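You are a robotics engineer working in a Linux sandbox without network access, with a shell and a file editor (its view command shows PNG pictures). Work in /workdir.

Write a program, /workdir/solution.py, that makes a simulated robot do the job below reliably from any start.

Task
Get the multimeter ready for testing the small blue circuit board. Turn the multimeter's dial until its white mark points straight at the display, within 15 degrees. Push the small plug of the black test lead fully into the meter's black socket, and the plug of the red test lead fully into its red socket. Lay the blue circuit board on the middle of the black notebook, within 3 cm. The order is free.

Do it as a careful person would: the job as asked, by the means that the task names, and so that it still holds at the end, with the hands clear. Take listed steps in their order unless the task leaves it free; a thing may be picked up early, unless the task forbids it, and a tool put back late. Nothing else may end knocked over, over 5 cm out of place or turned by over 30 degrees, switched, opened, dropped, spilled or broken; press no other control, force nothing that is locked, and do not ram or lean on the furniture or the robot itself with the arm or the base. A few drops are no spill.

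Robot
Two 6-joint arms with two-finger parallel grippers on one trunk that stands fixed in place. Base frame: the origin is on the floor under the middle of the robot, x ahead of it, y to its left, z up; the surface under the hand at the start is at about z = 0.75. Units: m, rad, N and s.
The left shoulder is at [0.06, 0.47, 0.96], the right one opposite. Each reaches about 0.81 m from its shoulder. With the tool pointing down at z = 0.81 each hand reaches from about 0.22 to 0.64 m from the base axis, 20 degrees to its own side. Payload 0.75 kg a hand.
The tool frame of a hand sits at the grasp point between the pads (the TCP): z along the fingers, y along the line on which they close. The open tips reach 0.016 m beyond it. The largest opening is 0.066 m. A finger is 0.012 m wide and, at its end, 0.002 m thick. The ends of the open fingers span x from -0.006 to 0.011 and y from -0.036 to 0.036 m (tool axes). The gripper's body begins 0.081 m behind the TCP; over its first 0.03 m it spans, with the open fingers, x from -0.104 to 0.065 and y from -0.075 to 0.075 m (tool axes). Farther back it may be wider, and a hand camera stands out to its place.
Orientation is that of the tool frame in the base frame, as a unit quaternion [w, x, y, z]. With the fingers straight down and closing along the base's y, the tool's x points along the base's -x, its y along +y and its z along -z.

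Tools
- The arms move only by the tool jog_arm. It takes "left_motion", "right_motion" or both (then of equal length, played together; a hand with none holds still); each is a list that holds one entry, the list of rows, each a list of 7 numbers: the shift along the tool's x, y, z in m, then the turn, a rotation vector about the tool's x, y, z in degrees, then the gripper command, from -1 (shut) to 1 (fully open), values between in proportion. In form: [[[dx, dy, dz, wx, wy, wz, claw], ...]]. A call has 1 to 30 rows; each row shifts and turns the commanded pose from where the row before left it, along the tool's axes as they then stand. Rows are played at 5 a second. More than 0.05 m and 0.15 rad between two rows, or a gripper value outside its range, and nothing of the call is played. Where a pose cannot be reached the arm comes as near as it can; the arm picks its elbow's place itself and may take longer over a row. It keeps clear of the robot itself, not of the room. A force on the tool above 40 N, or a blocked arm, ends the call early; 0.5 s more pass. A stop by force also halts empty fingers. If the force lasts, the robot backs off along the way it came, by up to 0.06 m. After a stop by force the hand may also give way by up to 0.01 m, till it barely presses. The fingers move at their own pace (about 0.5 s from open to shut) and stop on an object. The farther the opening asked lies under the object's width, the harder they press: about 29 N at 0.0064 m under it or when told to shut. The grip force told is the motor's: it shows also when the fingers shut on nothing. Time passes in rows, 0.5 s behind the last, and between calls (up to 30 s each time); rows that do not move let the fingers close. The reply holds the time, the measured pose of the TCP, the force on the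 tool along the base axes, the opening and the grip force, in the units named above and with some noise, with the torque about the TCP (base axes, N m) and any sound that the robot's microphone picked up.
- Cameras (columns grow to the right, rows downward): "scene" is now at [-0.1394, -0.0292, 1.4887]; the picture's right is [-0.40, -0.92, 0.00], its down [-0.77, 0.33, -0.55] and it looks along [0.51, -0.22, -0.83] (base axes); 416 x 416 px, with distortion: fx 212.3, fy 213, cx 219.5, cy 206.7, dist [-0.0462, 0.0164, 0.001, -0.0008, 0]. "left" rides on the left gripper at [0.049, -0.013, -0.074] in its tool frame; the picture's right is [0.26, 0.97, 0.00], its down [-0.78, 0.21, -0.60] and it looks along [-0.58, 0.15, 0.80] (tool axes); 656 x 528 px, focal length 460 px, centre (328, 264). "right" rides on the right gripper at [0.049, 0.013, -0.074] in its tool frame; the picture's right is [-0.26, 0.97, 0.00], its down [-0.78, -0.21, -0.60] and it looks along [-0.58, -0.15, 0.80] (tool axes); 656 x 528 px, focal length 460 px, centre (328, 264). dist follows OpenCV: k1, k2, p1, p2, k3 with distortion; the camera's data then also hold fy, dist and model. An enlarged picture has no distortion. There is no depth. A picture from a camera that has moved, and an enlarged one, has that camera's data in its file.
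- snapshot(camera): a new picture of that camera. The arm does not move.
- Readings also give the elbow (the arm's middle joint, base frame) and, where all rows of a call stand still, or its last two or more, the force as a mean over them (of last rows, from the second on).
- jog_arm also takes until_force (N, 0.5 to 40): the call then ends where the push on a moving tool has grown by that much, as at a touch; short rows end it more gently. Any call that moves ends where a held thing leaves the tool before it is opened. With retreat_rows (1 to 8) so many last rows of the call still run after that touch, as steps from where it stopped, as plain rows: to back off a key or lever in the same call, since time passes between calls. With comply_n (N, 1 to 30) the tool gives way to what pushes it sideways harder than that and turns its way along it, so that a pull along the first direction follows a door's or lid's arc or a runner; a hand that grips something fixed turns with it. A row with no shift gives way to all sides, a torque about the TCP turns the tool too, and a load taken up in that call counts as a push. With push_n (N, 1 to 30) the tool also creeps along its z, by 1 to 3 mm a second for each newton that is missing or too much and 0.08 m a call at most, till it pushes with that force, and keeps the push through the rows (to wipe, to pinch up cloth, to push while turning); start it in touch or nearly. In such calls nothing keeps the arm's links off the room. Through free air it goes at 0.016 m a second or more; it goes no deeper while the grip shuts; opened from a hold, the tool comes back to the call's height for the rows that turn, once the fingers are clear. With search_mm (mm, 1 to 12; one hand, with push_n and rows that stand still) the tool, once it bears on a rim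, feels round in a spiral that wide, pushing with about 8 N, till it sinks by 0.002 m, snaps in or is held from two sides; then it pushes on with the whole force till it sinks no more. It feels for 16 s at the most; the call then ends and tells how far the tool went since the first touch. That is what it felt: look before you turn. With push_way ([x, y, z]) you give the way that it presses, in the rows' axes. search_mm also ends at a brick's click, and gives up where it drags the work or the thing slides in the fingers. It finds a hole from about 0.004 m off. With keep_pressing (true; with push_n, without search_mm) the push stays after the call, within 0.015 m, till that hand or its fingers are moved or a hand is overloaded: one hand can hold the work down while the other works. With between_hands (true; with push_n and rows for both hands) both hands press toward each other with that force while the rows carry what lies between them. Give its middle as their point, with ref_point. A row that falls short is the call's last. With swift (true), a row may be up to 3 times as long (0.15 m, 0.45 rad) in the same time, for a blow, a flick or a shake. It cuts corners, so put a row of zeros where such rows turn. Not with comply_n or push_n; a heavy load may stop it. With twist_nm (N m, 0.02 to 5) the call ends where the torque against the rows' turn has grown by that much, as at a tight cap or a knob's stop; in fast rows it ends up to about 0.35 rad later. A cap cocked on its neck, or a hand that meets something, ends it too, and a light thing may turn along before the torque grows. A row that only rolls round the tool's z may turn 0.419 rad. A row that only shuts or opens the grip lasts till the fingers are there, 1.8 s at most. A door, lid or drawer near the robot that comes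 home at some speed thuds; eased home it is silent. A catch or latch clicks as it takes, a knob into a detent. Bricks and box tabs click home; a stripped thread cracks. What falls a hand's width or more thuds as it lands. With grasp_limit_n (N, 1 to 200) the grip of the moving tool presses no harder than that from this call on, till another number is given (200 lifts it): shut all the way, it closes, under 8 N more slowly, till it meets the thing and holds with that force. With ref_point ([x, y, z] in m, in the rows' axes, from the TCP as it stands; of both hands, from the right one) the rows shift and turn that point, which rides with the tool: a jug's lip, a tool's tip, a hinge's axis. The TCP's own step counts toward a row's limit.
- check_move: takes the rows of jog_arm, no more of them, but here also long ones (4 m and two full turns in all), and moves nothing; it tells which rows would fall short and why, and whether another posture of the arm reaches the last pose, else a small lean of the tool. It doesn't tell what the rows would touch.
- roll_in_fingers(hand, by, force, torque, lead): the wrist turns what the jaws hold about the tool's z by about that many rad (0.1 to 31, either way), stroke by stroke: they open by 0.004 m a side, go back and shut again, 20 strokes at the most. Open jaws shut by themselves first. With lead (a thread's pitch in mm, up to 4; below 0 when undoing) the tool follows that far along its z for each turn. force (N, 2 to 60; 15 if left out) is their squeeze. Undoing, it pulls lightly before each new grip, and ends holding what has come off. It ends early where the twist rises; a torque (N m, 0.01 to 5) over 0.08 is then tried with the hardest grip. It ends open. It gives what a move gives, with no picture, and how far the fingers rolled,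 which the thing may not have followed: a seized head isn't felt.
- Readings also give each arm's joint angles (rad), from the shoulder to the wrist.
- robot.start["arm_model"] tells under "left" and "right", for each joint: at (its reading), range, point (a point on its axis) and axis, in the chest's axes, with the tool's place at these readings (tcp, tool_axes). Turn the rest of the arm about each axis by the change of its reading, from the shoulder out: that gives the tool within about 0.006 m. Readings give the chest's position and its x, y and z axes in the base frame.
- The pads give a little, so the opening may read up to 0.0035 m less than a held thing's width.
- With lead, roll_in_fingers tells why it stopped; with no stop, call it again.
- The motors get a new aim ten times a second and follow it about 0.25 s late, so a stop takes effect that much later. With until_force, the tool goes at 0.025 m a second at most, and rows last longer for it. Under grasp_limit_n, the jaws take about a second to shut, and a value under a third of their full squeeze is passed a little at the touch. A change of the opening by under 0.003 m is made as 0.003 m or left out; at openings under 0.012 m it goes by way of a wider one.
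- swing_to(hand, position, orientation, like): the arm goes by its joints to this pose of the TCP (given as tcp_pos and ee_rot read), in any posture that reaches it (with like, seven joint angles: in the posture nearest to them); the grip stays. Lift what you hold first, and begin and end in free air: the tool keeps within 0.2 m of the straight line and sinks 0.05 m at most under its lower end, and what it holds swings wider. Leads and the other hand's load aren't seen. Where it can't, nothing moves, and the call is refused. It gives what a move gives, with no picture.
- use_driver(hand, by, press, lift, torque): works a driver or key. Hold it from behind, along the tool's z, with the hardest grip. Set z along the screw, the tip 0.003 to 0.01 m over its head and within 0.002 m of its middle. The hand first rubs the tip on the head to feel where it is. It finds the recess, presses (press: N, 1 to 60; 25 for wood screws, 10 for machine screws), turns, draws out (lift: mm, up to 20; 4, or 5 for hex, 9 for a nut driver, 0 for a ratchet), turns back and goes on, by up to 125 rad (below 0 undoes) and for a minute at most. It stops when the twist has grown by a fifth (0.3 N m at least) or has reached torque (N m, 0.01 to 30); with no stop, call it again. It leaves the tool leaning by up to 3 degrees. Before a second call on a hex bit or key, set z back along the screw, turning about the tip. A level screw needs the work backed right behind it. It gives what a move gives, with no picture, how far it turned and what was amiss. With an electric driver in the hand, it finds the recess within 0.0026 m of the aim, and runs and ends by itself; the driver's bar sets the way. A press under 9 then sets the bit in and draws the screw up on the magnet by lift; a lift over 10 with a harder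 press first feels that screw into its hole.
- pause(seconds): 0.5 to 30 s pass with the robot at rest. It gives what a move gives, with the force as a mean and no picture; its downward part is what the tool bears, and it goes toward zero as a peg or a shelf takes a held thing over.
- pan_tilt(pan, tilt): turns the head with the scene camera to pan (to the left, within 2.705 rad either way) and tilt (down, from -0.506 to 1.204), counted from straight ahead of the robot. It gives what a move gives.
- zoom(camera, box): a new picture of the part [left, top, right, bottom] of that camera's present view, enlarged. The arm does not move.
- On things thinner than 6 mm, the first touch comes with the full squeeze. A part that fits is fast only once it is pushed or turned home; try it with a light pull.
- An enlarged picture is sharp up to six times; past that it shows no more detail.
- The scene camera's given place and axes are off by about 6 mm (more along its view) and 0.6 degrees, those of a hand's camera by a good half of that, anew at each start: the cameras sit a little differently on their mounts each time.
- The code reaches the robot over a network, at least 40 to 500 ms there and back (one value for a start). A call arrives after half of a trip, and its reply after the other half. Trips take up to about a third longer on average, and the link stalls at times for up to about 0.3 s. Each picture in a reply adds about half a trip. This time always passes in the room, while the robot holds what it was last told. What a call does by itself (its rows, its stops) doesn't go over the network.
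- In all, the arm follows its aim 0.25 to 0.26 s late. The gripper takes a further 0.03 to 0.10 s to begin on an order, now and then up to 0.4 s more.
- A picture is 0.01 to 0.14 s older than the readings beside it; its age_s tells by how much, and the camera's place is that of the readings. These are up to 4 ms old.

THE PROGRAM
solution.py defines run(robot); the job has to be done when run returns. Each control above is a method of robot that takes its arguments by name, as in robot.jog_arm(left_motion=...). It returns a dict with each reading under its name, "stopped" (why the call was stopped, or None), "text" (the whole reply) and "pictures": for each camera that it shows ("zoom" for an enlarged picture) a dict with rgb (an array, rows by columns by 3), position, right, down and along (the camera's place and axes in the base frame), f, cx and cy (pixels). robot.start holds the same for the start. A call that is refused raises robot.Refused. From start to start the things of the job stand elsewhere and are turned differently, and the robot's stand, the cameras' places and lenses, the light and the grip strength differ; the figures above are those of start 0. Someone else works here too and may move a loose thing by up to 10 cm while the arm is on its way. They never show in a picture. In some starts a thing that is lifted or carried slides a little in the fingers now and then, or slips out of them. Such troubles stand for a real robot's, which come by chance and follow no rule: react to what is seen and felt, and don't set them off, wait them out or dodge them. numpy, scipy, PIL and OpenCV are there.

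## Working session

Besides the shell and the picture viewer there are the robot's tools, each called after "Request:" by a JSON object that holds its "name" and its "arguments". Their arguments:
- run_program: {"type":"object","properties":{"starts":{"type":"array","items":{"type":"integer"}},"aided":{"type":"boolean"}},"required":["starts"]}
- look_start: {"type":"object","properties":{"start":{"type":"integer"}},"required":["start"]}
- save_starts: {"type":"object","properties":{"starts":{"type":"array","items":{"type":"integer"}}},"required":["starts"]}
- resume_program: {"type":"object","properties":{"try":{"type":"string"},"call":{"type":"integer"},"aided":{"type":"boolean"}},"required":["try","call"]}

Start 0 reads:
clock: 0.0
left_tcp_pos: [0.3499, 0.0537, 0.9988]
left_ee_rot: [-0.004, 0.001, 1.0, 0.005]
left_ft_force: [0.2, 0.0, 0.1]
left_ft_torque: [0.06, 0.0, 0.0]
left_width: 0.066
left_gripper_force: 0.0
left_joint angles: [0.962, 0.564, 0.0, 0.953, 0.002, 1.639, 0.96]
left_elbow: [0.1799, 0.2969, 1.1821]
right_tcp_pos: [0.4208, -0.3974, 1.0423]
right_ee_rot: [-0.005, -0.001, 1.0, -0.001]
right_ft_force: [-0.1, -0.8, 0.1]
right_ft_torque: [0.03, -0.08, -0.01]
right_width: 0.066
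right_gripper_force: 0.1
right_joint angles: [0.199, 0.038, 0.0, 1.585, 0.0, 1.531, 0.195]
right_elbow: [0.1289, -0.456, 1.2581]
chest position: [0.0001, -0.0002, 0.96]
chest axes: [[1.0, -0.0002, 0.0], [0.0002, 1.0, 0.0], [0.0, 0.0, 1.0]]
head pan, tilt: [-0.408, 0.988]
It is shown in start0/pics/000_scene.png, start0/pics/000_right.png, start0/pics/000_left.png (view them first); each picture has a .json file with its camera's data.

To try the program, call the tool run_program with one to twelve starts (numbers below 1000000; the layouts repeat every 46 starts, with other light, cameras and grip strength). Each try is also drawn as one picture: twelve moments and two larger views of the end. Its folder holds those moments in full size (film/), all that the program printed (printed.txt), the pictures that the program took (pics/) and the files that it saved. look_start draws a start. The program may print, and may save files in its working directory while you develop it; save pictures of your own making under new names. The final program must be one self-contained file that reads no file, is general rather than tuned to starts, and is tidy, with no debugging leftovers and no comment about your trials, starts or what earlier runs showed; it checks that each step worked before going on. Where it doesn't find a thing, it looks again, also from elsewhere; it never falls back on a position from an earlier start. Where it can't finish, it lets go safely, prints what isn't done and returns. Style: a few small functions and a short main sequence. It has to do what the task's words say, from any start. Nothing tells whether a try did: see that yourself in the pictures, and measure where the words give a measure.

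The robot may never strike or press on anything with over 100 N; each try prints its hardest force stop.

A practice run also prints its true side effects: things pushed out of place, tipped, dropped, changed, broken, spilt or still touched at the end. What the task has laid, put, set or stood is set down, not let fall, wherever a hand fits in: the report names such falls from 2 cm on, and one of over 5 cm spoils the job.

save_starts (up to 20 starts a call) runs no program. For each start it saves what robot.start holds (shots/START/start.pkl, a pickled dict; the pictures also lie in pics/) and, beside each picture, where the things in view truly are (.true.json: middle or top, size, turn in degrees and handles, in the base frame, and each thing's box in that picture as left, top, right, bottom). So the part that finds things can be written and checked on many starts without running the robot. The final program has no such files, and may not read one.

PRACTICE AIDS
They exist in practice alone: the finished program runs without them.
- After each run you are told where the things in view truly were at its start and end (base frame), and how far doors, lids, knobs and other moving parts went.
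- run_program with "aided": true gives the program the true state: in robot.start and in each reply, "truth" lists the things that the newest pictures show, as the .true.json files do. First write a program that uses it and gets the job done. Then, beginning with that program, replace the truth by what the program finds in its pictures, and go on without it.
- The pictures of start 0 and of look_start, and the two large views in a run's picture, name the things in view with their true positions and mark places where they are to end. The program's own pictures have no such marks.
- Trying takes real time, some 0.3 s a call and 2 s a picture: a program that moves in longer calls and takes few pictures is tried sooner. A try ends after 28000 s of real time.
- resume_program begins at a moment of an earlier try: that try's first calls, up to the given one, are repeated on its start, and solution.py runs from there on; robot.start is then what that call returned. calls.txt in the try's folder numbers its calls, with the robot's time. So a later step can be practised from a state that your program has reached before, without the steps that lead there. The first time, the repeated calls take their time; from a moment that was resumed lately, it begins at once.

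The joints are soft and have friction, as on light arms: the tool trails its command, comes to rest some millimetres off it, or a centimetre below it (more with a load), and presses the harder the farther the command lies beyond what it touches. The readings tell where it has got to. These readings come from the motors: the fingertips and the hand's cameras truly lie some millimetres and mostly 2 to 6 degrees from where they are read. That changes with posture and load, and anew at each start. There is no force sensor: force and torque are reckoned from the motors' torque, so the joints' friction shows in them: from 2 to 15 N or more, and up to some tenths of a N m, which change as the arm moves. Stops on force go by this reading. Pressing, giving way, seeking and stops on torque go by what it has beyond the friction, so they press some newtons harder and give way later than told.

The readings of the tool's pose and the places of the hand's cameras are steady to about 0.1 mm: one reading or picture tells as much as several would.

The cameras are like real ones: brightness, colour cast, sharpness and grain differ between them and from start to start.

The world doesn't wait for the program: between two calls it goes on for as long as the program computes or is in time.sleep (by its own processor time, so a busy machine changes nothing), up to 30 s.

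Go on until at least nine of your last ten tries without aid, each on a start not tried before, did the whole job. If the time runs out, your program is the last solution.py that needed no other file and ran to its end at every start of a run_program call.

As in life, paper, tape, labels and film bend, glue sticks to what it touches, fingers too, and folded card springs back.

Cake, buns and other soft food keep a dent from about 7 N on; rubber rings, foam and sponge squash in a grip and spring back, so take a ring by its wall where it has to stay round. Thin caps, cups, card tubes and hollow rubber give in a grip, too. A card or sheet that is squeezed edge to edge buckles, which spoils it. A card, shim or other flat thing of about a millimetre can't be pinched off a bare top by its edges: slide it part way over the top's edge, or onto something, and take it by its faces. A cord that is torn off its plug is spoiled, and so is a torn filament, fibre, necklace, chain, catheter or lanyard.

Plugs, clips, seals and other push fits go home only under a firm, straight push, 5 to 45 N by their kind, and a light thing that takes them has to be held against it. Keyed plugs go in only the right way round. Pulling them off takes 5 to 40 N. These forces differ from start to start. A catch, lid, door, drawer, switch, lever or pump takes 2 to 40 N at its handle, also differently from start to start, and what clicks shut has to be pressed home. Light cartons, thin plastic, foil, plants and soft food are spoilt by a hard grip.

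```bash
cd /workdir; ls -laR . | head -50; cat start0/pics/*.json; nproc; free -g; python3 -c "import cv2, scipy, numpy; print(cv2.__version__, scipy.__version__, numpy.__version__)"; pip list 2>/dev/null
```

```text
.:
total 16
drwxr-xr-x  4 agent agent 4096 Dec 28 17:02 .
drwxr-xr-x 22 root  root  4096 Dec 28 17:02 ..
drwxr-xr-x  2 agent agent 4096 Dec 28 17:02 pics
drwxr-xr-x  3 agent agent 4096 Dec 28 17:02 start0

./pics:
total 8
drwxr-xr-x 2 agent agent 4096 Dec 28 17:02 .
drwxr-xr-x 4 agent agent 4096 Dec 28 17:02 ..

./start0:
total 12
drwxr-xr-x 3 agent agent 4096 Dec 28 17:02 .
drwxr-xr-x 4 agent agent 4096 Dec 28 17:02 ..
drwxr-xr-x 2 agent agent 4096 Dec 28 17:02 pics

./start0/pics:
total 1172
drwxr-xr-x 2 agent agent   4096 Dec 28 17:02 .
drwxr-xr-x 3 agent agent   4096 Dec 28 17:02 ..
-rw-r--r-- 1 agent agent    198 Jan  1  1970 000_left.json
-rw-r--r-- 1 agent agent 458427 Jan  1  1970 000_left.png
-rw-r--r-- 1 agent agent    201 Jan  1  1970 000_right.json
-rw-r--r-- 1 agent agent 473165 Jan  1  1970 000_right.png
-rw-r--r-- 1 agent agent    279 Jan  1  1970 000_scene.json
-rw-r--r-- 1 agent agent 242316 Jan  1  1970 000_scene.png
{"position": [0.3014, 0.0395, 1.0733], "right": [-0.2547, 0.9669, 0.0117], "down": [0.7808, 0.1986, 0.5923], "along": [0.5705, 0.1601, -0.8056], "f": 459.9, "cx": 328.0, "cy": 264.0, "age_s": 0.036}{"position": [0.3733, -0.3852, 1.1167], "right": [0.2541, 0.9672, -0.0035], "down": [0.7819, -0.2033, 0.5894], "along": [0.5694, -0.1525, -0.8079], "f": 459.9, "cx": 328.0, "cy": 264.0, "age_s": 0.031}{"position": [-0.1394, -0.0292, 1.4887], "right": [-0.3969, -0.9179, 0.0], "down": [-0.7663, 0.3313, -0.5504], "along": [0.5052, -0.2185, -0.8349], "f": 212.3, "cx": 219.5, "cy": 206.7, "fy": 213.0, "dist": [-0.0462, 0.0164, 0.001, -0.0008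, 0], "model": "radial", "age_s": 0.047}2
               total        used        free      shared  buff/cache   available
Mem:               3           0           3           0           0           3
Swap:              0           0           0
4.12.0 1.16.1 2.3.5
```

View /workdir/start0/pics/000_scene.png

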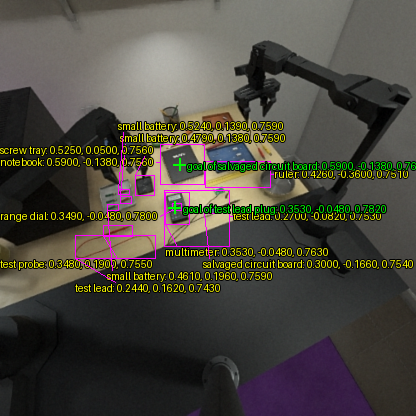

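View /workdir/start0/pics/000_right.png

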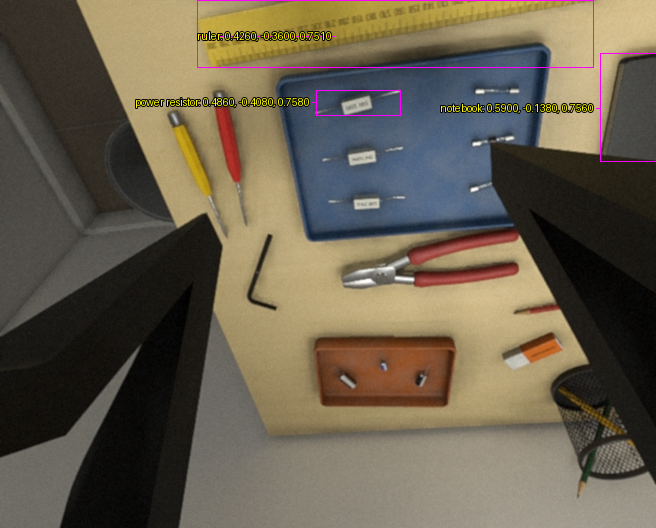

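View /workdir/start0/pics/000_left.png

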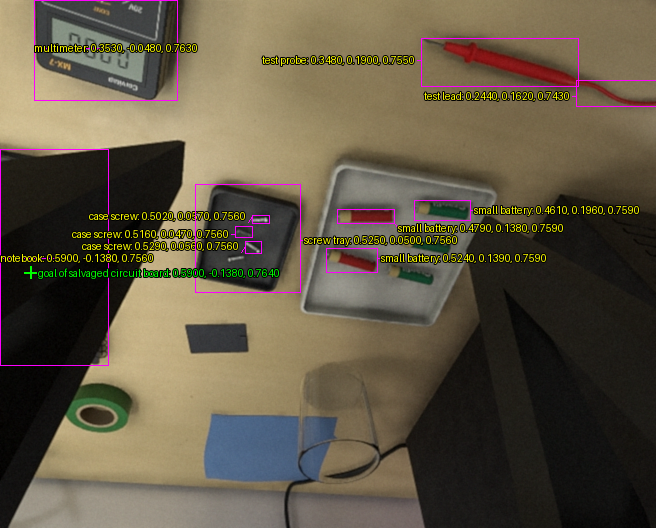

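Request:
{"name": "save_starts", "arguments": {"starts": [0,1,2,3,4,5,6,7,8,9,10,11,12,13,14,15,16,17,18,19]}}

```text
shots/0: start.pkl, pics/000_scene.true.json, pics/000_right.true.json, pics/000_left.true.json
shots/1: start.pkl, pics/000_scene.true.json, pics/000_right.true.json, pics/000_left.true.json
shots/2: start.pkl, pics/000_scene.true.json, pics/000_right.true.json, pics/000_left.true.json
shots/3: start.pkl, pics/000_scene.true.json, pics/000_right.true.json, pics/000_left.true.json
shots/4: start.pkl, pics/000_scene.true.json, pics/000_right.true.json, pics/000_left.true.json
shots/5: start.pkl, pics/000_scene.true.json, pics/000_right.true.json, pics/000_left.true.json
shots/6: start.pkl, pics/000_scene.true.json, pics/000_right.true.json, pics/000_left.true.json
shots/7: start.pkl, pics/000_scene.true.json, pics/000_right.true.json, pics/000_left.true.json
shots/8: start.pkl, pics/000_scene.true.json, pics/000_right.true.json, pics/000_left.true.json
shots/9: start.pkl, pics/000_scene.true.json, pics/000_right.true.json, pics/000_left.true.json
shots/10: start.pkl, pics/000_scene.true.json, pics/000_right.true.json, pics/000_left.true.json
shots/11: start.pkl, pics/000_scene.true.json, pics/000_right.true.json, pics/000_left.true.json
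shots/12: start.pkl, pics/000_scene.true.json, pics/000_right.true.json, pics/000_left.true.json
shots/13: start.pkl, pics/000_scene.true.json, pics/000_right.true.json, pics/000_left.true.json
shots/14: start.pkl, pics/000_scene.true.json, pics/000_right.true.json, pics/000_left.true.json
shots/15: start.pkl, pics/000_scene.true.json, pics/000_right.true.json, pics/000_left.true.json
shots/16: start.pkl, pics/000_scene.true.json, pics/000_right.true.json, pics/000_left.true.json
shots/17: start.pkl, pics/000_scene.true.json, pics/000_right.true.json, pics/000_left.true.json
shots/18: start.pkl, pics/000_scene.true.json, pics/000_right.true.json, pics/000_left.true.json
shots/19: start.pkl, pics/000_scene.true.json, pics/000_right.true.json, pics/000_left.true.json
```

```bash
cd /workdir; ls shots/0/pics; cat shots/0/pics/000_scene.true.json; echo; python3 -c "
import pickle
s=pickle.load(open('shots/0/start.pkl','rb'))
for k,v in s.items():
    if k=='pictures':
        for c,p in v.items(): print(c,{a:(b if a!='rgb' else b.shape) for a,b in p.items()})
    else: print(k,repr(v))
"
```

```text
000_left.json
000_left.png
000_left.true.json
000_right.json
000_right.png
000_right.true.json
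000_scene.json
000_scene.png
000_scene.true.json
{"time_s": 0.0, "things": [{"name": "range dial", "centre": [0.349, -0.048, 0.78], "handles": [[0.349, -0.048, 0.783]], "moves": "turns", "axis": [0.0, 0.0, -1.0], "pivot": [0.349, -0.048, 0.776], "now": 45.0, "shut_open": [0.0, 270.0], "box": [172, 203, 181, 210]}, {"name": "multimeter", "centre": [0.353, -0.048, 0.763], "size": [0.068, 0.126, 0.026], "yaw": -95.0, "tilt": 0, "foot_top_z": [0.75, 0.776], "box": [165, 192, 189, 224]}, {"name": "salvaged circuit board", "centre": [0.3, -0.166, 0.754], "size": [0.042, 0.032, 0.008], "yaw": -109.0, "tilt": 0, "foot_top_z": [0.75, 0.758], "box": [204, 206, 214, 213]}, {"name": "notebook", "centre": [0.59, -0.138, 0.756], "size": [0.155, 0.21, 0.013], "yaw": -90.0, "tilt": 0, "foot_top_z": [0.75, 0.763], "box": [160, 144, 204, 184]}, {"name": "test probe", "centre": [0.348, 0.19, 0.755], "size": [0.112, 0.013, 0.013], "yaw": -90.0, "tilt": 22, "foot_top_z": [0.746, 0.765], "box": [103, 225, 132, 236]}, {"name": "small battery", "centre": [0.479, 0.138, 0.759], "size": [0.044, 0.01, 0.01], "yaw": -78.0, "tilt": 0, "foot_top_z": [0.754, 0.764], "box": [120, 196, 131, 203]}, {"name": "case screw", "centre": [0.502, 0.057, 0.756], "size": [0.006, 0.006, 0.013], "yaw": 50.0, "tilt": 98, "foot_top_z": [0.752, 0.761]}, {"name": "case screw", "centre": [0.516, 0.047, 0.756], "size": [0.006, 0.006, 0.013], "yaw": -50.0, "tilt": 98, "foot_top_z": [0.752, 0.761]}, {"name": "power resistor", "centre": [0.486, -0.408, 0.758], "size": [0.068, 0.01, 0.009], "yaw": -84.0, "tilt": 0, "foot_top_z": [0.754, 0.763]}, {"name": "test lead", "centre": [0.27, -0.082, 0.753], "corners": [[0.36, -0.269, 0.756], [0.196, 0.067, 0.752], [0.174, 0.06, 0.752], [0.348, -0.276, 0.759]], "top_z": 0.761, "box":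 [164, 190, 229, 246]}, {"name": "ruler", "centre": [0.426, -0.36, 0.751], "size": [0.312, 0.034, 0.003], "yaw": -90.0, "tilt": 0, "foot_top_z": [0.75, 0.753], "box": [205, 161, 270, 187]}, {"name": "small battery", "centre": [0.461, 0.196, 0.759], "size": [0.044, 0.01, 0.01], "yaw": -87.0, "tilt": 0, "foot_top_z": [0.754, 0.764], "box": [107, 204, 118, 210]}, {"name": "test lead", "centre": [0.244, 0.162, 0.743], "corners": [[0.35, 0.311, 0.752], [0.313, 0.355, 0.752], [0.132, 0.043, 0.684], [0.194, 0.025, 0.76]], "top_z": 0.761, "box": [75, 235, 155, 258]}, {"name": "case screw", "centre": [0.529, 0.056, 0.756], "size": [0.006, 0.006, 0.013], "yaw": 5.0, "tilt": 98, "foot_top_z": [0.752, 0.761]}, {"name": "screw tray", "centre": [0.525, 0.05, 0.756], "size": [0.07, 0.09, 0.012], "yaw": -94.0, "tilt": 0, "foot_top_z": [0.75, 0.762], "box": [135, 175, 154, 195]}, {"name": "small battery", "centre": [0.524, 0.139, 0.759], "size": [0.044, 0.01, 0.01], "yaw": -98.0, "tilt": 0, "foot_top_z": [0.754, 0.764], "box": [118, 189, 129, 194]}]}
stopped None
text 'clock: 0.0\nleft_tcp_pos: [0.3499, 0.0537, 0.9988]\nleft_ee_rot: [-0.004, 0.001, 1.0, 0.005]\nleft_ft_force: [0.2, 0.0, 0.1]\nleft_ft_torque: [0.06, 0.0, 0.0]\nleft_width: 0.066\nleft_gripper_force: 0.0\nleft_joint angles: [0.962, 0.564, 0.0, 0.953, 0.002, 1.639, 0.96]\nleft_elbow: [0.1799, 0.2969, 1.1821]\nright_tcp_pos: [0.4208, -0.3974, 1.0423]\nright_ee_rot: [-0.005, -0.001, 1.0, -0.001]\nright_ft_force: [-0.1, -0.8, 0.1]\nright_ft_torque: [0.03, -0.08, -0.01]\nright_width: 0.066\nright_gripper_force: 0.1\nright_joint angles: [0.199, 0.038, 0.0, 1.585, 0.0, 1.531, 0.195]\nright_elbow: [0.1289, -0.456, 1.2581]\nchest position: [0.0001, -0.0002, 0.96]\nchest axes: [[1.0, -0.0002, 0.0], [0.0002, 1.0, 0.0], [0.0, 0.0, 1.0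]]\nhead pan, tilt: [-0.408, 0.988]'
clock 0.0
left_tcp_pos [0.3499, 0.0537, 0.9988]
left_ee_rot [-0.004, 0.001, 1.0, 0.005]
left_ft_force [0.2, 0.0, 0.1]
left_ft_torque [0.06, 0.0, 0.0]
left_width 0.066
left_gripper_force 0.0
left_joint angles [0.962, 0.564, 0.0, 0.953, 0.002, 1.639, 0.96]
left_elbow [0.1799, 0.2969, 1.1821]
right_tcp_pos [0.4208, -0.3974, 1.0423]
right_ee_rot [-0.005, -0.001, 1.0, -0.001]
right_ft_force [-0.1, -0.8, 0.1]
right_ft_torque [0.03, -0.08, -0.01]
right_width 0.066
right_gripper_force 0.1
right_joint angles [0.199, 0.038, 0.0, 1.585, 0.0, 1.531, 0.195]
right_elbow [0.1289, -0.456, 1.2581]
chest position [0.0001, -0.0002, 0.96]
chest axes [[1.0, -0.0002, 0.0], [0.0002, 1.0, 0.0], [0.0, 0.0, 1.0]]
head pan, tilt [-0.408, 0.988]
scene {'position': array([-0.1394, -0.0292,  1.4887]), 'right': array([-0.3969, -0.9179,  0.    ]), 'down': array([-0.7663,  0.3313, -0.5504]), 'along': array([ 0.5052, -0.2185, -0.8349]), 'f': 212.3, 'cx': 219.5, 'cy': 206.7, 'fy': 213.0, 'dist': array([-0.0462,  0.0164,  0.001 , -0.0008,  0.    ]), 'model': 'radial', 'age_s': 0.047, 'rgb': (416, 416, 3)}
right {'position': array([ 0.3733, -0.3852,  1.1167]), 'right': array([ 0.2541,  0.9672, -0.0035]), 'down': array([ 0.7819, -0.2033,  0.5894]), 'along': array([ 0.5694, -0.1525, -0.8079]), 'f': 459.9, 'cx': 328.0, 'cy': 264.0, 'age_s': 0.031, 'rgb': (528, 656, 3)}
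left {'position': array([0.3014, 0.0395, 1.0733]), 'right': array([-0.2547,  0.9669,  0.0117]), 'down': array([0.7808, 0.1986, 0.5923]), 'along': array([ 0.5705,  0.1601, -0.8056]), 'f': 459.9, 'cx': 328.0, 'cy': 264.0, 'age_s': 0.036, 'rgb': (528, 656, 3)}
arm_model {'left': {'at': [0.96203, 0.56287, 0.0, 0.9526, 0.00192, 1.63956, 0.96028], 'range': [[-3.05433, 3.05433], [-1.81514, 1.22173], [0.0, 0.0], [0.03491, 3.10669], [-3.05433, 3.05433], [-1.8326, 2.19911], [-3.05433, 3.05433]], 'point': [[0.06, 0.47, -0.048], [0.06, 0.47, 0.0], [0.06, 0.47, 0.0], [0.1804, 0.2974, 0.2219], [0.2945, 0.1335, 0.233], [0.3516, 0.0516, 0.2385], [0.3507, 0.0527, 0.1337]], 'axis': [[0.0, 0.0, -1.0], [0.8204, 0.5719, 0.0], [0.0, 0.0, 0.0], [0.8204, 0.5719, 0.0], [-0.571, 0.8191, -0.0552], [0.8204, 0.5718, -0.002], [0.0094, -0.01, 0.9999]], 'slides': [False, False, False, False, False, False, False], 'tcp': [0.3499, 0.0536, 0.0388], 'tool_axes': [[-1.0, 0.001, 0.0086], [0.0011, 1.0, 0.01], [-0.0086, 0.01, -0.9999]]}, 'right': {'at': [0.19827, 0.0377, 0.0, 1.58493, 0.00087, 1.5303, 0.19513], 'range': [[-3.05433, 3.05433], [-1.81514, 1.22173], [0.0, 0.0], [0.03491, 3.10669], [-3.05433, 3.05433], [-1.8326, 2.19911], [-3.05433, 3.05433]], 'point': [[0.06, -0.47, -0.0481], [0.06, -0.47, 0.0], [0.06, -0.47, 0.0], [0.1294, -0.4561, 0.2975], [0.3253, -0.4167, 0.2872], [0.4232, -0.3971, 0.282], [0.422, -0.3972, 0.1773]], 'axis': [[0.0, 0.0, 1.0], [-0.1969, 0.9804, 0.0], [0.0, 0.0, 0.0], [-0.1969, 0.9804, 0.0], [0.9791, 0.1966, -0.0518], [-0.1969, 0.9804, 0.0008], [-0.0113, -0.0014, -0.9999]], 'slides': [False, False, False, False, False, False, False], 'tcp': [0.421, -0.3973, 0.0823], 'tool_axes': [[-0.9999, -0.0022, 0.0105], [-0.0022, 1.0, -0.0014], [-0.0105, -0.0014, -0.9999]]}}
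```

```bash
cd /workdir; cat > summ.py <<'E'
import json,glob,pickle,sys
for i in map(int,sys.argv[1:]):
    s=pickle.load(open(f'shots/{i}/start.pkl','rb'))
    print('---',i,s['left_tcp_pos'],s['right_tcp_pos'],s['head pan, tilt'],s['pictures']['scene']['position'],s['pictures']['scene']['f'],s['pictures']['scene']['rgb'].shape,s['pictures']['left']['f'],s['pictures']['left']['rgb'].shape)
    seen=set()
    for c in ['scene','left','right']:
        t=json.load(open(f'shots/{i}/pics/000_{c}.true.json'))
        for o in t['things']:
            k=(o['name'],tuple(o.get('centre',o.get('top',[]))))
            if k in seen: continue
            seen.add(k)
            if any(w in o['name'] for w in ['dial','multim','board','noteb','test','plug']):
                print('  ',o['name'],o.get('centre'),o.get('size'),o.get('yaw'),o.get('now',''),o.get('tilt',''))
E
python3 summ.py $(seq 0 19)
```

```text
--- 0 [0.3499, 0.0537, 0.9988] [0.4208, -0.3974, 1.0423] [-0.408, 0.988] [-0.1394 -0.0292  1.4887] 212.3 (416, 416, 3) 459.9 (528, 656, 3)
   range dial [0.349, -0.048, 0.78] None None 45.0 
   multimeter [0.353, -0.048, 0.763] [0.068, 0.126, 0.026] -95.0  0
   salvaged circuit board [0.3, -0.166, 0.754] [0.042, 0.032, 0.008] -109.0  0
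   notebook [0.59, -0.138, 0.756] [0.155, 0.21, 0.013] -90.0  0
   test probe [0.348, 0.19, 0.755] [0.112, 0.013, 0.013] -90.0  22
   test lead [0.27, -0.082, 0.753] None None  
   test lead [0.244, 0.162, 0.743] None None  
--- 1 [0.3393, 0.1027, 1.046] [0.3659, -0.2026, 1.0501] [-0.126, 1.051] [-0.1381 -0.0086  1.4843] 176.0 (416, 416, 3) 459.9 (528, 656, 3)
   range dial [0.417, 0.065, 0.78] None None 45.0 
   multimeter [0.417, 0.069, 0.763] [0.068, 0.126, 0.026] 4.0  0
   test lead plug [0.38, -0.029, 0.757] [0.021, 0.009, 0.015] -94.0  1
   salvaged circuit board [0.42, -0.127, 0.754] [0.042, 0.032, 0.008] -109.0  0
   notebook [0.583, -0.048, 0.756] [0.155, 0.21, 0.013] -89.0  0
   test probe [0.341, -0.21, 0.756] [0.112, 0.013, 0.013] -90.0  13
   spare circuit board [0.42, -0.19, 0.754] [0.042, 0.032, 0.008] -90.0  0
   test lead [0.35, 0.198, 0.752] None None  
   test probe [0.403, 0.24, 0.755] [0.112, 0.013, 0.013] -89.0  23
--- 2 [0.3477, 0.0652, 1.0062] [0.4256, -0.3356, 1.0544] [-0.442, 1.11] [-0.1482 -0.0278  1.4802] 168.6 (416, 416, 3) 459.9 (528, 656, 3)
   range dial [0.366, -0.05, 0.78] None None 45.0 
   multimeter [0.37, -0.05, 0.763] [0.068, 0.126, 0.026] -90.0  0
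   salvaged circuit board [0.346, -0.128, 0.754] [0.042, 0.032, 0.008] 168.0  0
   notebook [0.603, -0.176, 0.756] [0.155, 0.21, 0.013] -180.0  0
   test probe [0.352, 0.14, 0.755] [0.112, 0.013, 0.013] -90.0  22
   test lead [0.296, 0.144, 0.752] None None  
   test lead [0.279, -0.054, 0.754] None None  
   spare circuit board [0.37, -0.29, 0.754] [0.042, 0.032, 0.008] -90.0  0
--- 3 [0.2787, 0.0812, 1.0689] [0.3597, -0.2132, 1.0093] [0.035, 0.888] [-0.1271  0.0029  1.4964] 175.1 (416, 416, 3) 459.9 (528, 656, 3)
   range dial [0.28, -0.019, 0.78] None None 45.0 
   test lead plug [0.408, -0.117, 0.758] [0.021, 0.009, 0.015] 94.0  0
   multimeter [0.276, -0.019, 0.763] [0.068, 0.126, 0.026] 95.0  0
   salvaged circuit board [0.39, -0.036, 0.754] [0.042, 0.032, 0.008] -16.0  0
   notebook [0.56, -0.13, 0.756] [0.155, 0.21, 0.013] -90.0  0
   spare circuit board [0.37, -0.24, 0.754] [0.042, 0.032, 0.008] -90.0  0
   test probe [0.292, -0.26, 0.755] [0.112, 0.013, 0.013] -89.0  22
   test lead [0.285, -0.018, 0.758] None None  
   test probe [0.348, 0.19, 0.755] [0.112, 0.013, 0.013] -90.0  22
   test lead [0.285, 0.225, 0.753] None None  
--- 4 [0.3343, 0.118, 1.0529] [0.3867, -0.2498, 0.9827] [-0.363, 1.052] [-0.1423 -0.0246  1.4841] 173.9 (416, 416, 3) 459.9 (528, 656, 3)
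   range dial [0.293, 0.042, 0.78] None None 45.0 
   test lead plug [0.408, -0.195, 0.757] [0.021, 0.009, 0.015] 59.0  0
   multimeter [0.297, 0.042, 0.763] [0.068, 0.126, 0.026] -83.0  0
   test lead plug [0.445, 0.1, 0.757] [0.021, 0.009, 0.015] -105.0  0
   salvaged circuit board [0.281, -0.157, 0.754] [0.042, 0.032, 0.008] 53.0  0
   notebook [0.609, -0.122, 0.756] [0.155, 0.21, 0.013] 10.0  0
   spare circuit board [0.42, -0.24, 0.754] [0.042, 0.032, 0.008] -90.0  0
   test probe [0.342, -0.26, 0.755] [0.112, 0.013, 0.013] -90.0  22
   test probe [0.402, 0.19, 0.755] [0.112, 0.013, 0.013] -89.0  22
   test lead [0.322, -0.042, 0.752] None None  
--- 5 [0.2824, 0.0664, 1.0614] [0.3748, -0.1864, 0.993] [0.042, 0.731] [-0.1191  0.0037  1.5095] 172.0 (416, 416, 3) 459.9 (528, 656, 3)
   range dial [0.415, -0.021, 0.78] None None 45.0 
   test lead plug [0.361, -0.161, 0.757] [0.021, 0.009, 0.015] 60.0  4
   multimeter [0.416, -0.017, 0.763] [0.068, 0.126, 0.026] -20.0  0
   test lead plug [0.284, 0.18, 0.757] [0.021, 0.009, 0.015] 28.0  0
   salvaged circuit board [0.433, -0.126, 0.754] [0.042, 0.032, 0.008] 111.0  0
   notebook [0.627, -0.116, 0.756] [0.155, 0.21, 0.013] -112.0  0
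   test probe [0.342, -0.26, 0.755] [0.112, 0.013, 0.013] -90.0  22
   spare circuit board [0.42, -0.24, 0.754] [0.042, 0.032, 0.008] -90.0  0
   test lead [0.255, -0.049, 0.743] None None  
   test probe [0.398, 0.19, 0.755] [0.112, 0.013, 0.013] -90.0  22
   test lead [0.304, 0.242, 0.75] None None  
--- 6 [0.341, 0.2425, 0.994] [0.2783, -0.0818, 1.0571] [0.276, 1.002] [-0.1371  0.0198  1.4876] 210.3 (416, 416, 3) 459.9 (528, 656, 3)
   range dial [0.306, 0.128, 0.78] None None 45.0 
   multimeter [0.308, 0.132, 0.763] [0.068, 0.126, 0.026] -29.0  0
   salvaged circuit board [0.364, -0.047, 0.754] [0.042, 0.032, 0.008] 32.0  0
   notebook [0.52, 0.014, 0.756] [0.155, 0.21, 0.013] -92.0  0
   test probe [0.352, 0.29, 0.755] [0.112, 0.013, 0.013] -90.0  22
   test lead [0.344, 0.351, 0.754] None None  
   test probe [0.291, -0.16, 0.756] [0.112, 0.013, 0.013] -90.0  14
--- 7 [0.3387, 0.1035, 0.9962] [0.3132, -0.1651, 1.0444] [-0.012, 0.892] [-1.2430e-01 -1.1000e-03  1.4922e+00] 236.2 (416, 416, 3) 459.9 (528, 656, 3)
   range dial [0.364, -0.011, 0.78] None None 45.0 
   multimeter [0.36, -0.011, 0.763] [0.068, 0.126, 0.026] 96.0  0
   salvaged circuit board [0.307, -0.092, 0.754] [0.042, 0.032, 0.008] -103.0  0
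   notebook [0.561, -0.112, 0.756] [0.155, 0.21, 0.013] 84.0  0
   test lead [0.297, 0.233, 0.754] None None  
   test probe [0.35, 0.24, 0.756] [0.112, 0.013, 0.013] -90.0  2
   test probe [0.292, -0.21, 0.755] [0.112, 0.013, 0.013] -89.0  22
   spare circuit board [0.37, -0.19, 0.754] [0.042, 0.032, 0.008] -90.0  0
--- 8 [0.3032, 0.1835, 1.0774] [0.2799, -0.0763, 1.0786] [0.101, 1.025] [-0.1362  0.0072  1.486 ] 207.3 (416, 416, 3) 459.9 (528, 656, 3)
   range dial [0.352, 0.066, 0.78] None None 45.0 
   test lead plug [0.384, -0.009, 0.757] [0.021, 0.009, 0.015] 13.0  9
   multimeter [0.348, 0.067, 0.763] [0.068, 0.126, 0.026] 82.0  0
   salvaged circuit board [0.291, -0.024, 0.754] [0.042, 0.032, 0.008] -119.0  0
   notebook [0.574, 0.005, 0.756] [0.155, 0.21, 0.013] 92.0  0
   test probe [0.342, -0.16, 0.755] [0.112, 0.013, 0.013] -89.0  22
   test lead [0.291, 0.249, 0.741] None None  
   test lead [0.26, 0.084, 0.752] None None  
   spare circuit board [0.42, -0.14, 0.754] [0.042, 0.032, 0.008] -90.0  0
   test probe [0.398, 0.29, 0.755] [0.112, 0.013, 0.013] -90.0  22
--- 9 [0.3246, 0.141, 1.0054] [0.3601, -0.2126, 1.0652] [-0.347, 0.794] [-0.1271 -0.029   1.5042] 175.8 (416, 416, 3) 459.9 (528, 656, 3)
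   range dial [0.386, 0.045, 0.78] None None 45.0 
   multimeter [0.385, 0.041, 0.763] [0.068, 0.126, 0.026] 168.0  0
   salvaged circuit board [0.405, -0.08, 0.754] [0.042, 0.032, 0.008] 131.0  0
   notebook [0.59, -0.097, 0.756] [0.155, 0.21, 0.013] -78.0  0
   test lead [0.309, 0.236, 0.752] None None  
   test probe [0.348, 0.24, 0.755] [0.112, 0.013, 0.013] -90.0  22
   spare circuit board [0.37, -0.19, 0.754] [0.042, 0.032, 0.008] -90.0  0
   test probe [0.292, -0.21, 0.755] [0.112, 0.013, 0.013] -90.0  22
--- 10 [0.3409, 0.0943, 1.0112] [0.3282, -0.1327, 0.9866] [0.194, 1.054] [-0.1392  0.0133  1.484 ] 220.0 (416, 416, 3) 459.9 (528, 656, 3)
   range dial [0.432, -0.008, 0.78] None None 45.0 
   multimeter [0.428, -0.008, 0.763] [0.068, 0.126, 0.026] 91.0  0
   salvaged circuit board [0.356, -0.157, 0.754] [0.042, 0.032, 0.008] -37.0  0
   notebook [0.647, -0.083, 0.756] [0.155, 0.21, 0.013] -91.0  0
   test probe [0.342, -0.26, 0.755] [0.112, 0.013, 0.013] -89.0  22
   spare circuit board [0.42, -0.24, 0.754] [0.042, 0.032, 0.008] -90.0  0
   test lead [0.315, 0.203, 0.754] None None  
   test probe [0.398, 0.19, 0.755] [0.112, 0.013, 0.013] -90.0  22
   test lead [0.248, 0.033, 0.73] None None  
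--- 11 [0.3775, 0.1803, 0.9834] [0.3369, -0.1074, 0.9899] [0.321, 0.897] [-0.1317  0.0251  1.4956] 188.3 (416, 416, 3) 459.9 (528, 656, 3)
   range dial [0.352, 0.102, 0.78] None None 45.0 
   multimeter [0.348, 0.103, 0.763] [0.068, 0.126, 0.026] 76.0  0
   salvaged circuit board [0.346, -0.042, 0.754] [0.042, 0.032, 0.008] -86.0  0
   notebook [0.563, -0.056, 0.756] [0.155, 0.21, 0.013] 89.0  0
   test probe [0.35, 0.24, 0.756] [0.112, 0.013, 0.013] -90.0  2
   spare circuit board [0.37, -0.19, 0.754] [0.042, 0.032, 0.008] -90.0  0
   test probe [0.292, -0.21, 0.755] [0.112, 0.013, 0.013] -89.0  22
   test lead [0.324, 0.301, 0.753] None None  
--- 12 [0.2784, 0.0828, 1.0843] [0.3552, -0.2213, 1.0597] [-0.309, 0.874] [-0.1302 -0.0245  1.4975] 188.1 (416, 416, 3) 459.9 (528, 656, 3)
   range dial [0.442, -0.011, 0.78] None None 45.0 
   test lead plug [0.391, -0.122, 0.757] [0.021, 0.009, 0.015] 53.0  1
   multimeter [0.442, -0.007, 0.763] [0.068, 0.126, 0.026] -1.0  0
   test lead plug [0.297, 0.095, 0.757] [0.021, 0.009, 0.015] 104.0  0
   salvaged circuit board [0.435, -0.119, 0.754] [0.042, 0.032, 0.008] 0.0  0
   notebook [0.64, -0.118, 0.756] [0.155, 0.21, 0.013] 94.0  0
   test probe [0.342, -0.26, 0.755] [0.112, 0.013, 0.013] -90.0  22
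   spare circuit board [0.42, -0.24, 0.754] [0.042, 0.032, 0.008] -90.0  0
   test lead [0.323, -0.005, 0.753] None None  
   test lead [0.351, 0.17, 0.752] None None  
   test probe [0.402, 0.19, 0.755] [0.112, 0.013, 0.013] -90.0  22
--- 13 [0.3411, 0.095, 1.0126] [0.326, -0.138, 0.9935] [-0.229, 0.929] [-0.1316 -0.0175  1.4932] 212.4 (416, 416, 3) 459.9 (528, 656, 3)
   range dial [0.417, -0.006, 0.78] None None 45.0 
   multimeter [0.416, -0.002, 0.763] [0.068, 0.126, 0.026] 12.0  0
   test lead plug [0.34, 0.117, 0.757] [0.021, 0.009, 0.015] -165.0  0
   salvaged circuit board [0.401, -0.131, 0.754] [0.042, 0.032, 0.008] 86.0  0
   notebook [0.626, -0.076, 0.756] [0.155, 0.21, 0.013] 14.0  0
   test probe [0.34, -0.21, 0.756] [0.112, 0.013, 0.013] -90.0  5
   spare circuit board [0.42, -0.19, 0.754] [0.042, 0.032, 0.008] -90.0  0
   test probe [0.398, 0.24, 0.755] [0.112, 0.013, 0.013] -90.0  22
   test lead [0.417, 0.245, 0.753] None None  
   test lead [0.222, -0.036, 0.68] None None  
--- 14 [0.3302, 0.1293, 1.0248] [0.4079, -0.2029, 0.9827] [0.08, 1.091] [-0.1407  0.0053  1.4816] 195.2 (416, 416, 3) 459.9 (528, 656, 3)
   range dial [0.351, 0.092, 0.78] None None 45.0 
   multimeter [0.351, 0.096, 0.763] [0.068, 0.126, 0.026] 7.0  0
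   salvaged circuit board [0.249, -0.098, 0.754] [0.042, 0.032, 0.008] -24.0  0
   notebook [0.583, -0.069, 0.756] [0.155, 0.21, 0.013] -90.0  0
   spare circuit board [0.37, -0.19, 0.754] [0.042, 0.032, 0.008] -90.0  0
   test probe [0.292, -0.21, 0.755] [0.112, 0.013, 0.013] -90.0  22
   test lead [0.287, 0.109, 0.752] None None  
   test probe [0.351, 0.24, 0.756] [0.112, 0.013, 0.013] -90.0  11
--- 15 [0.3274, 0.1353, 0.9942] [0.3313, -0.1257, 1.0491] [0.042, 0.958] [-0.1315  0.0033  1.4909] 232.2 (416, 416, 3) 459.9 (528, 656, 3)
   range dial [0.39, 0.098, 0.78] None None 45.0 
   test lead plug [0.39, -0.032, 0.757] [0.021, 0.009, 0.015] -31.0  0
   multimeter [0.391, 0.094, 0.763] [0.068, 0.126, 0.026] -172.0  0
   salvaged circuit board [0.401, -0.128, 0.754] [0.042, 0.032, 0.008] 135.0  0
   notebook [0.619, -0.065, 0.756] [0.155, 0.21, 0.013] 1.0  0
   test lead [0.345, 0.168, 0.755] None None  
   test probe [0.402, 0.24, 0.755] [0.112, 0.013, 0.013] -90.0  22
   test probe [0.342, -0.21, 0.755] [0.112, 0.013, 0.013] -89.0  22
   test lead [0.249, 0.016, 0.723] None None  
   spare circuit board [0.42, -0.19, 0.754] [0.042, 0.032, 0.008] -90.0  0
--- 16 [0.2771, 0.0874, 1.0802] [0.3675, -0.1999, 0.9985] [-0.241, 0.906] [-0.1304 -0.0187  1.495 ] 208.4 (416, 416, 3) 459.9 (528, 656, 3)
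   range dial [0.456, 0.066, 0.78] None None 45.0 
   multimeter [0.457, 0.07, 0.763] [0.068, 0.126, 0.026] -21.0  0
   test lead plug [0.36, 0.056, 0.757] [0.021, 0.009, 0.015] 179.0  0
   salvaged circuit board [0.448, -0.077, 0.754] [0.042, 0.032, 0.008] 137.0  0
   notebook [0.632, -0.077, 0.756] [0.155, 0.21, 0.013] -1.0  0
   test probe [0.391, -0.21, 0.756] [0.112, 0.013, 0.013] -90.0  13
   spare circuit board [0.47, -0.19, 0.754] [0.042, 0.032, 0.008] -90.0  0
   test lead [0.272, -0.046, 0.681] None None  
   test lead [0.413, 0.198, 0.759] None None  
--- 17 [0.3527, 0.025, 0.9604] [0.3746, -0.2823, 1.0304] [-0.126, 0.984] [-0.1338 -0.0093  1.489 ] 225.6 (416, 416, 3) 459.9 (528, 656, 3)
   range dial [0.376, -0.046, 0.78] None None 45.0 
   multimeter [0.377, -0.042, 0.763] [0.068, 0.126, 0.026] -12.0  0
   salvaged circuit board [0.385, -0.175, 0.754] [0.042, 0.032, 0.008] -126.0  0
   notebook [0.603, -0.114, 0.756] [0.155, 0.21, 0.013] 174.0  0
   test lead [0.242, 0.12, 0.748] None None  
   test probe [0.348, 0.19, 0.755] [0.112, 0.013, 0.013] -90.0  22
   spare circuit board [0.37, -0.24, 0.754] [0.042, 0.032, 0.008] -90.0  0
   test lead [0.189, -0.027, 0.728] None None  
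--- 18 [0.3595, 0.214, 1.0486] [0.3407, -0.0961, 0.9904] [0.087, 0.965] [-0.1323  0.0066  1.4904] 174.4 (416, 416, 3) 459.9 (528, 656, 3)
   range dial [0.363, 0.082, 0.78] None None 45.0 
   multimeter [0.361, 0.085, 0.763] [0.068, 0.126, 0.026] 33.0  0
   salvaged circuit board [0.377, -0.037, 0.754] [0.042, 0.032, 0.008] -62.0  0
   notebook [0.579, -0.075, 0.756] [0.155, 0.21, 0.013] 91.0  0
   spare circuit board [0.37, -0.14, 0.754] [0.042, 0.032, 0.008] -90.0  0
   test probe [0.291, -0.16, 0.756] [0.112, 0.013, 0.013] -90.0  12
   test lead [0.327, 0.288, 0.758] None None  
   test probe [0.352, 0.29, 0.755] [0.112, 0.013, 0.013] -90.0  22
--- 19 [0.3236, 0.144, 1.0333] [0.3737, -0.1876, 1.0011] [0.091, 1.059] [-0.1386  0.0062  1.4836] 194.8 (416, 416, 3) 459.9 (528, 656, 3)
   range dial [0.36, 0.087, 0.78] None None 45.0 
   multimeter [0.359, 0.083, 0.763] [0.068, 0.126, 0.026] 161.0  0
   test lead plug [0.383, 0.191, 0.757] [0.021, 0.009, 0.015] 154.0  0
   salvaged circuit board [0.358, -0.103, 0.754] [0.042, 0.032, 0.008] 160.0  0
   notebook [0.593, -0.118, 0.756] [0.155, 0.21, 0.013] -86.0  0
   spare circuit board [0.37, -0.19, 0.754] [0.042, 0.032, 0.008] -90.0  0
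   test probe [0.291, -0.21, 0.756] [0.112, 0.013, 0.013] -90.0  10
   test probe [0.348, 0.24, 0.755] [0.112, 0.013, 0.013] -90.0  22
   test lead [0.369, 0.25, 0.757] None None  
```

```bash
cd /workdir; python3 -c "
from PIL import Image
ims=[Image.open(f'shots/{i}/pics/000_scene.png').resize((832,832),Image.LANCZOS) for i in range(4)]
W=Image.new('RGB',(1664,1664))
for k,im in enumerate(ims): W.paste(im,((k%2)*832,(k//2)*832))
W.save('pics/m.png')
"
```

```text
(no output)
```

View /workdir/pics/m.png

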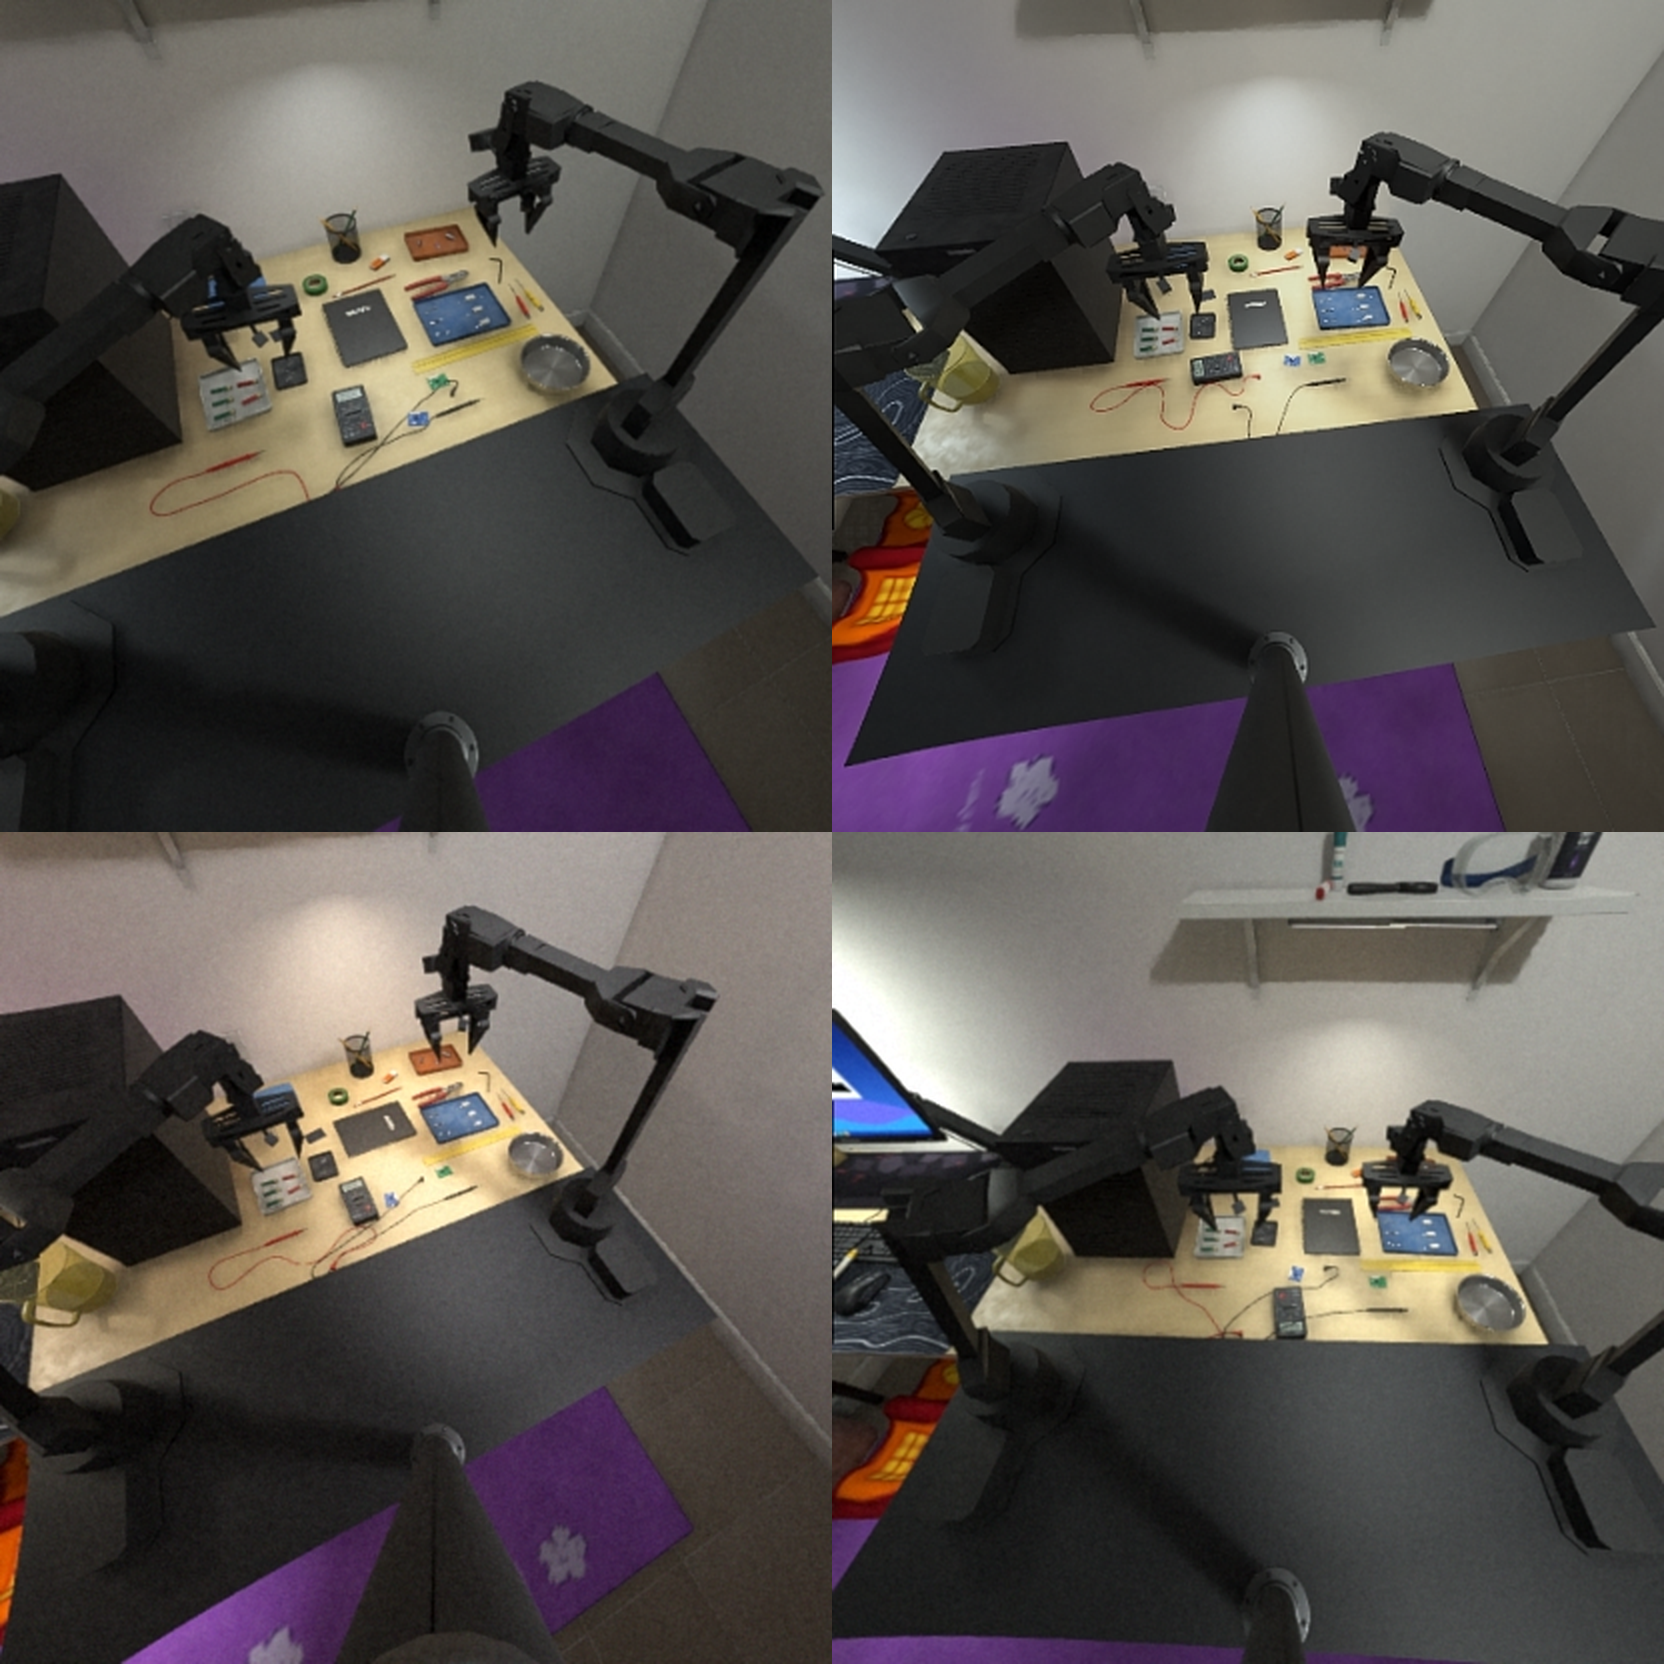

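```bash
cd /workdir; cat > solution.py <<'E'
import numpy as np, pickle
from scipy.spatial.transform import Rotation as Rot
from PIL import Image
def pose(r,h):
    q=r[h+'_ee_rot']; return np.array(r[h+'_tcp_pos']),Rot.from_quat([q[1],q[2],q[3],q[0]]).as_matrix()
def rows_to(p0,R0,p1,R1,claw,step=0.04,ang=0.13):
    rv=Rot.from_matrix(R0.T@R1).as_rotvec()
    n=max(1,int(np.ceil(max(np.linalg.norm(p1-p0)/step,np.linalg.norm(rv)/ang))))
    rows=[];R=R0
    for i in range(n):
        rows.append([*(R.T@(p1-p0)/n),*np.degrees(rv/n),claw]); R=R@Rot.from_rotvec(rv/n).as_matrix()
    return [[float(x) for x in r] for r in rows]
DOWN=np.diag([-1.,1,-1])
def proj(pic,P):
    d=np.array(P)-pic['position']; z=d@pic['along']
    return np.array([pic['cx']+pic['f']*(d@pic['right'])/z,pic['cy']+pic['f']*(d@pic['down'])/z])
def run(robot):
    r=robot.start
    print(r['truth'])
    sc=r['pictures']['scene']
    u,v=proj(sc,[0.36,0.0,0.75])
    z=robot.zoom(camera='scene',box=[int(u-70),int(v-70),int(u+70),int(v+70)])
    print(z['text']); print({k:(v if k!='rgb' else v.shape) for k,v in z['pictures']['zoom'].items()})
    z=robot.zoom(camera='scene',box=[int(u-35),int(v-25),int(u+35),int(v+25)])
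    print({k:(v if k!='rgb' else v.shape) for k,v in z['pictures']['zoom'].items()})
    p,R=pose(r,'right')
    for tgt in ([0.30,-0.06,0.90],[0.33,-0.04,0.82]):
        p1=np.array(tgt)
        r=robot.jog_arm(right_motion=[rows_to(p,R,p1,DOWN,1)])
        print(r['text'],r['pictures'].keys())
        p,R=p1,DOWN
        r=robot.snapshot(camera='right')
        pic=r['pictures']['right']
        u,v=proj(pic,[0.38,-0.029,0.757])
        z=robot.zoom(camera='right',box=[int(u-80),int(v-64),int(u+80),int(v+64)])
        print(z['text'],{k:(v if k!='rgb' else v.shape) for k,v in z['pictures']['zoom'].items()})
    r=robot.jog_arm(right_motion=[rows_to(p,R,np.array([0.35,-0.2,0.95]),DOWN,1)])
    p,R=pose(r,'left')
    for tgt in ([0.36,0.06,0.88],):
        p1=np.array(tgt)
        r=robot.jog_arm(left_motion=[rows_to(p,R,p1,DOWN,1)])
        print(r['text'],r['pictures'].keys())
        p,R=p1,DOWN
        r=robot.snapshot(camera='left')
        pic=r['pictures']['left']
        u,v=proj(pic,[0.417,0.069,0.776])
        z=robot.zoom(camera='left',box=[int(u-200),int(v-160),int(u+200),int(v+160)])
        print(r['truth'])
E
```

```text
(no output)
```

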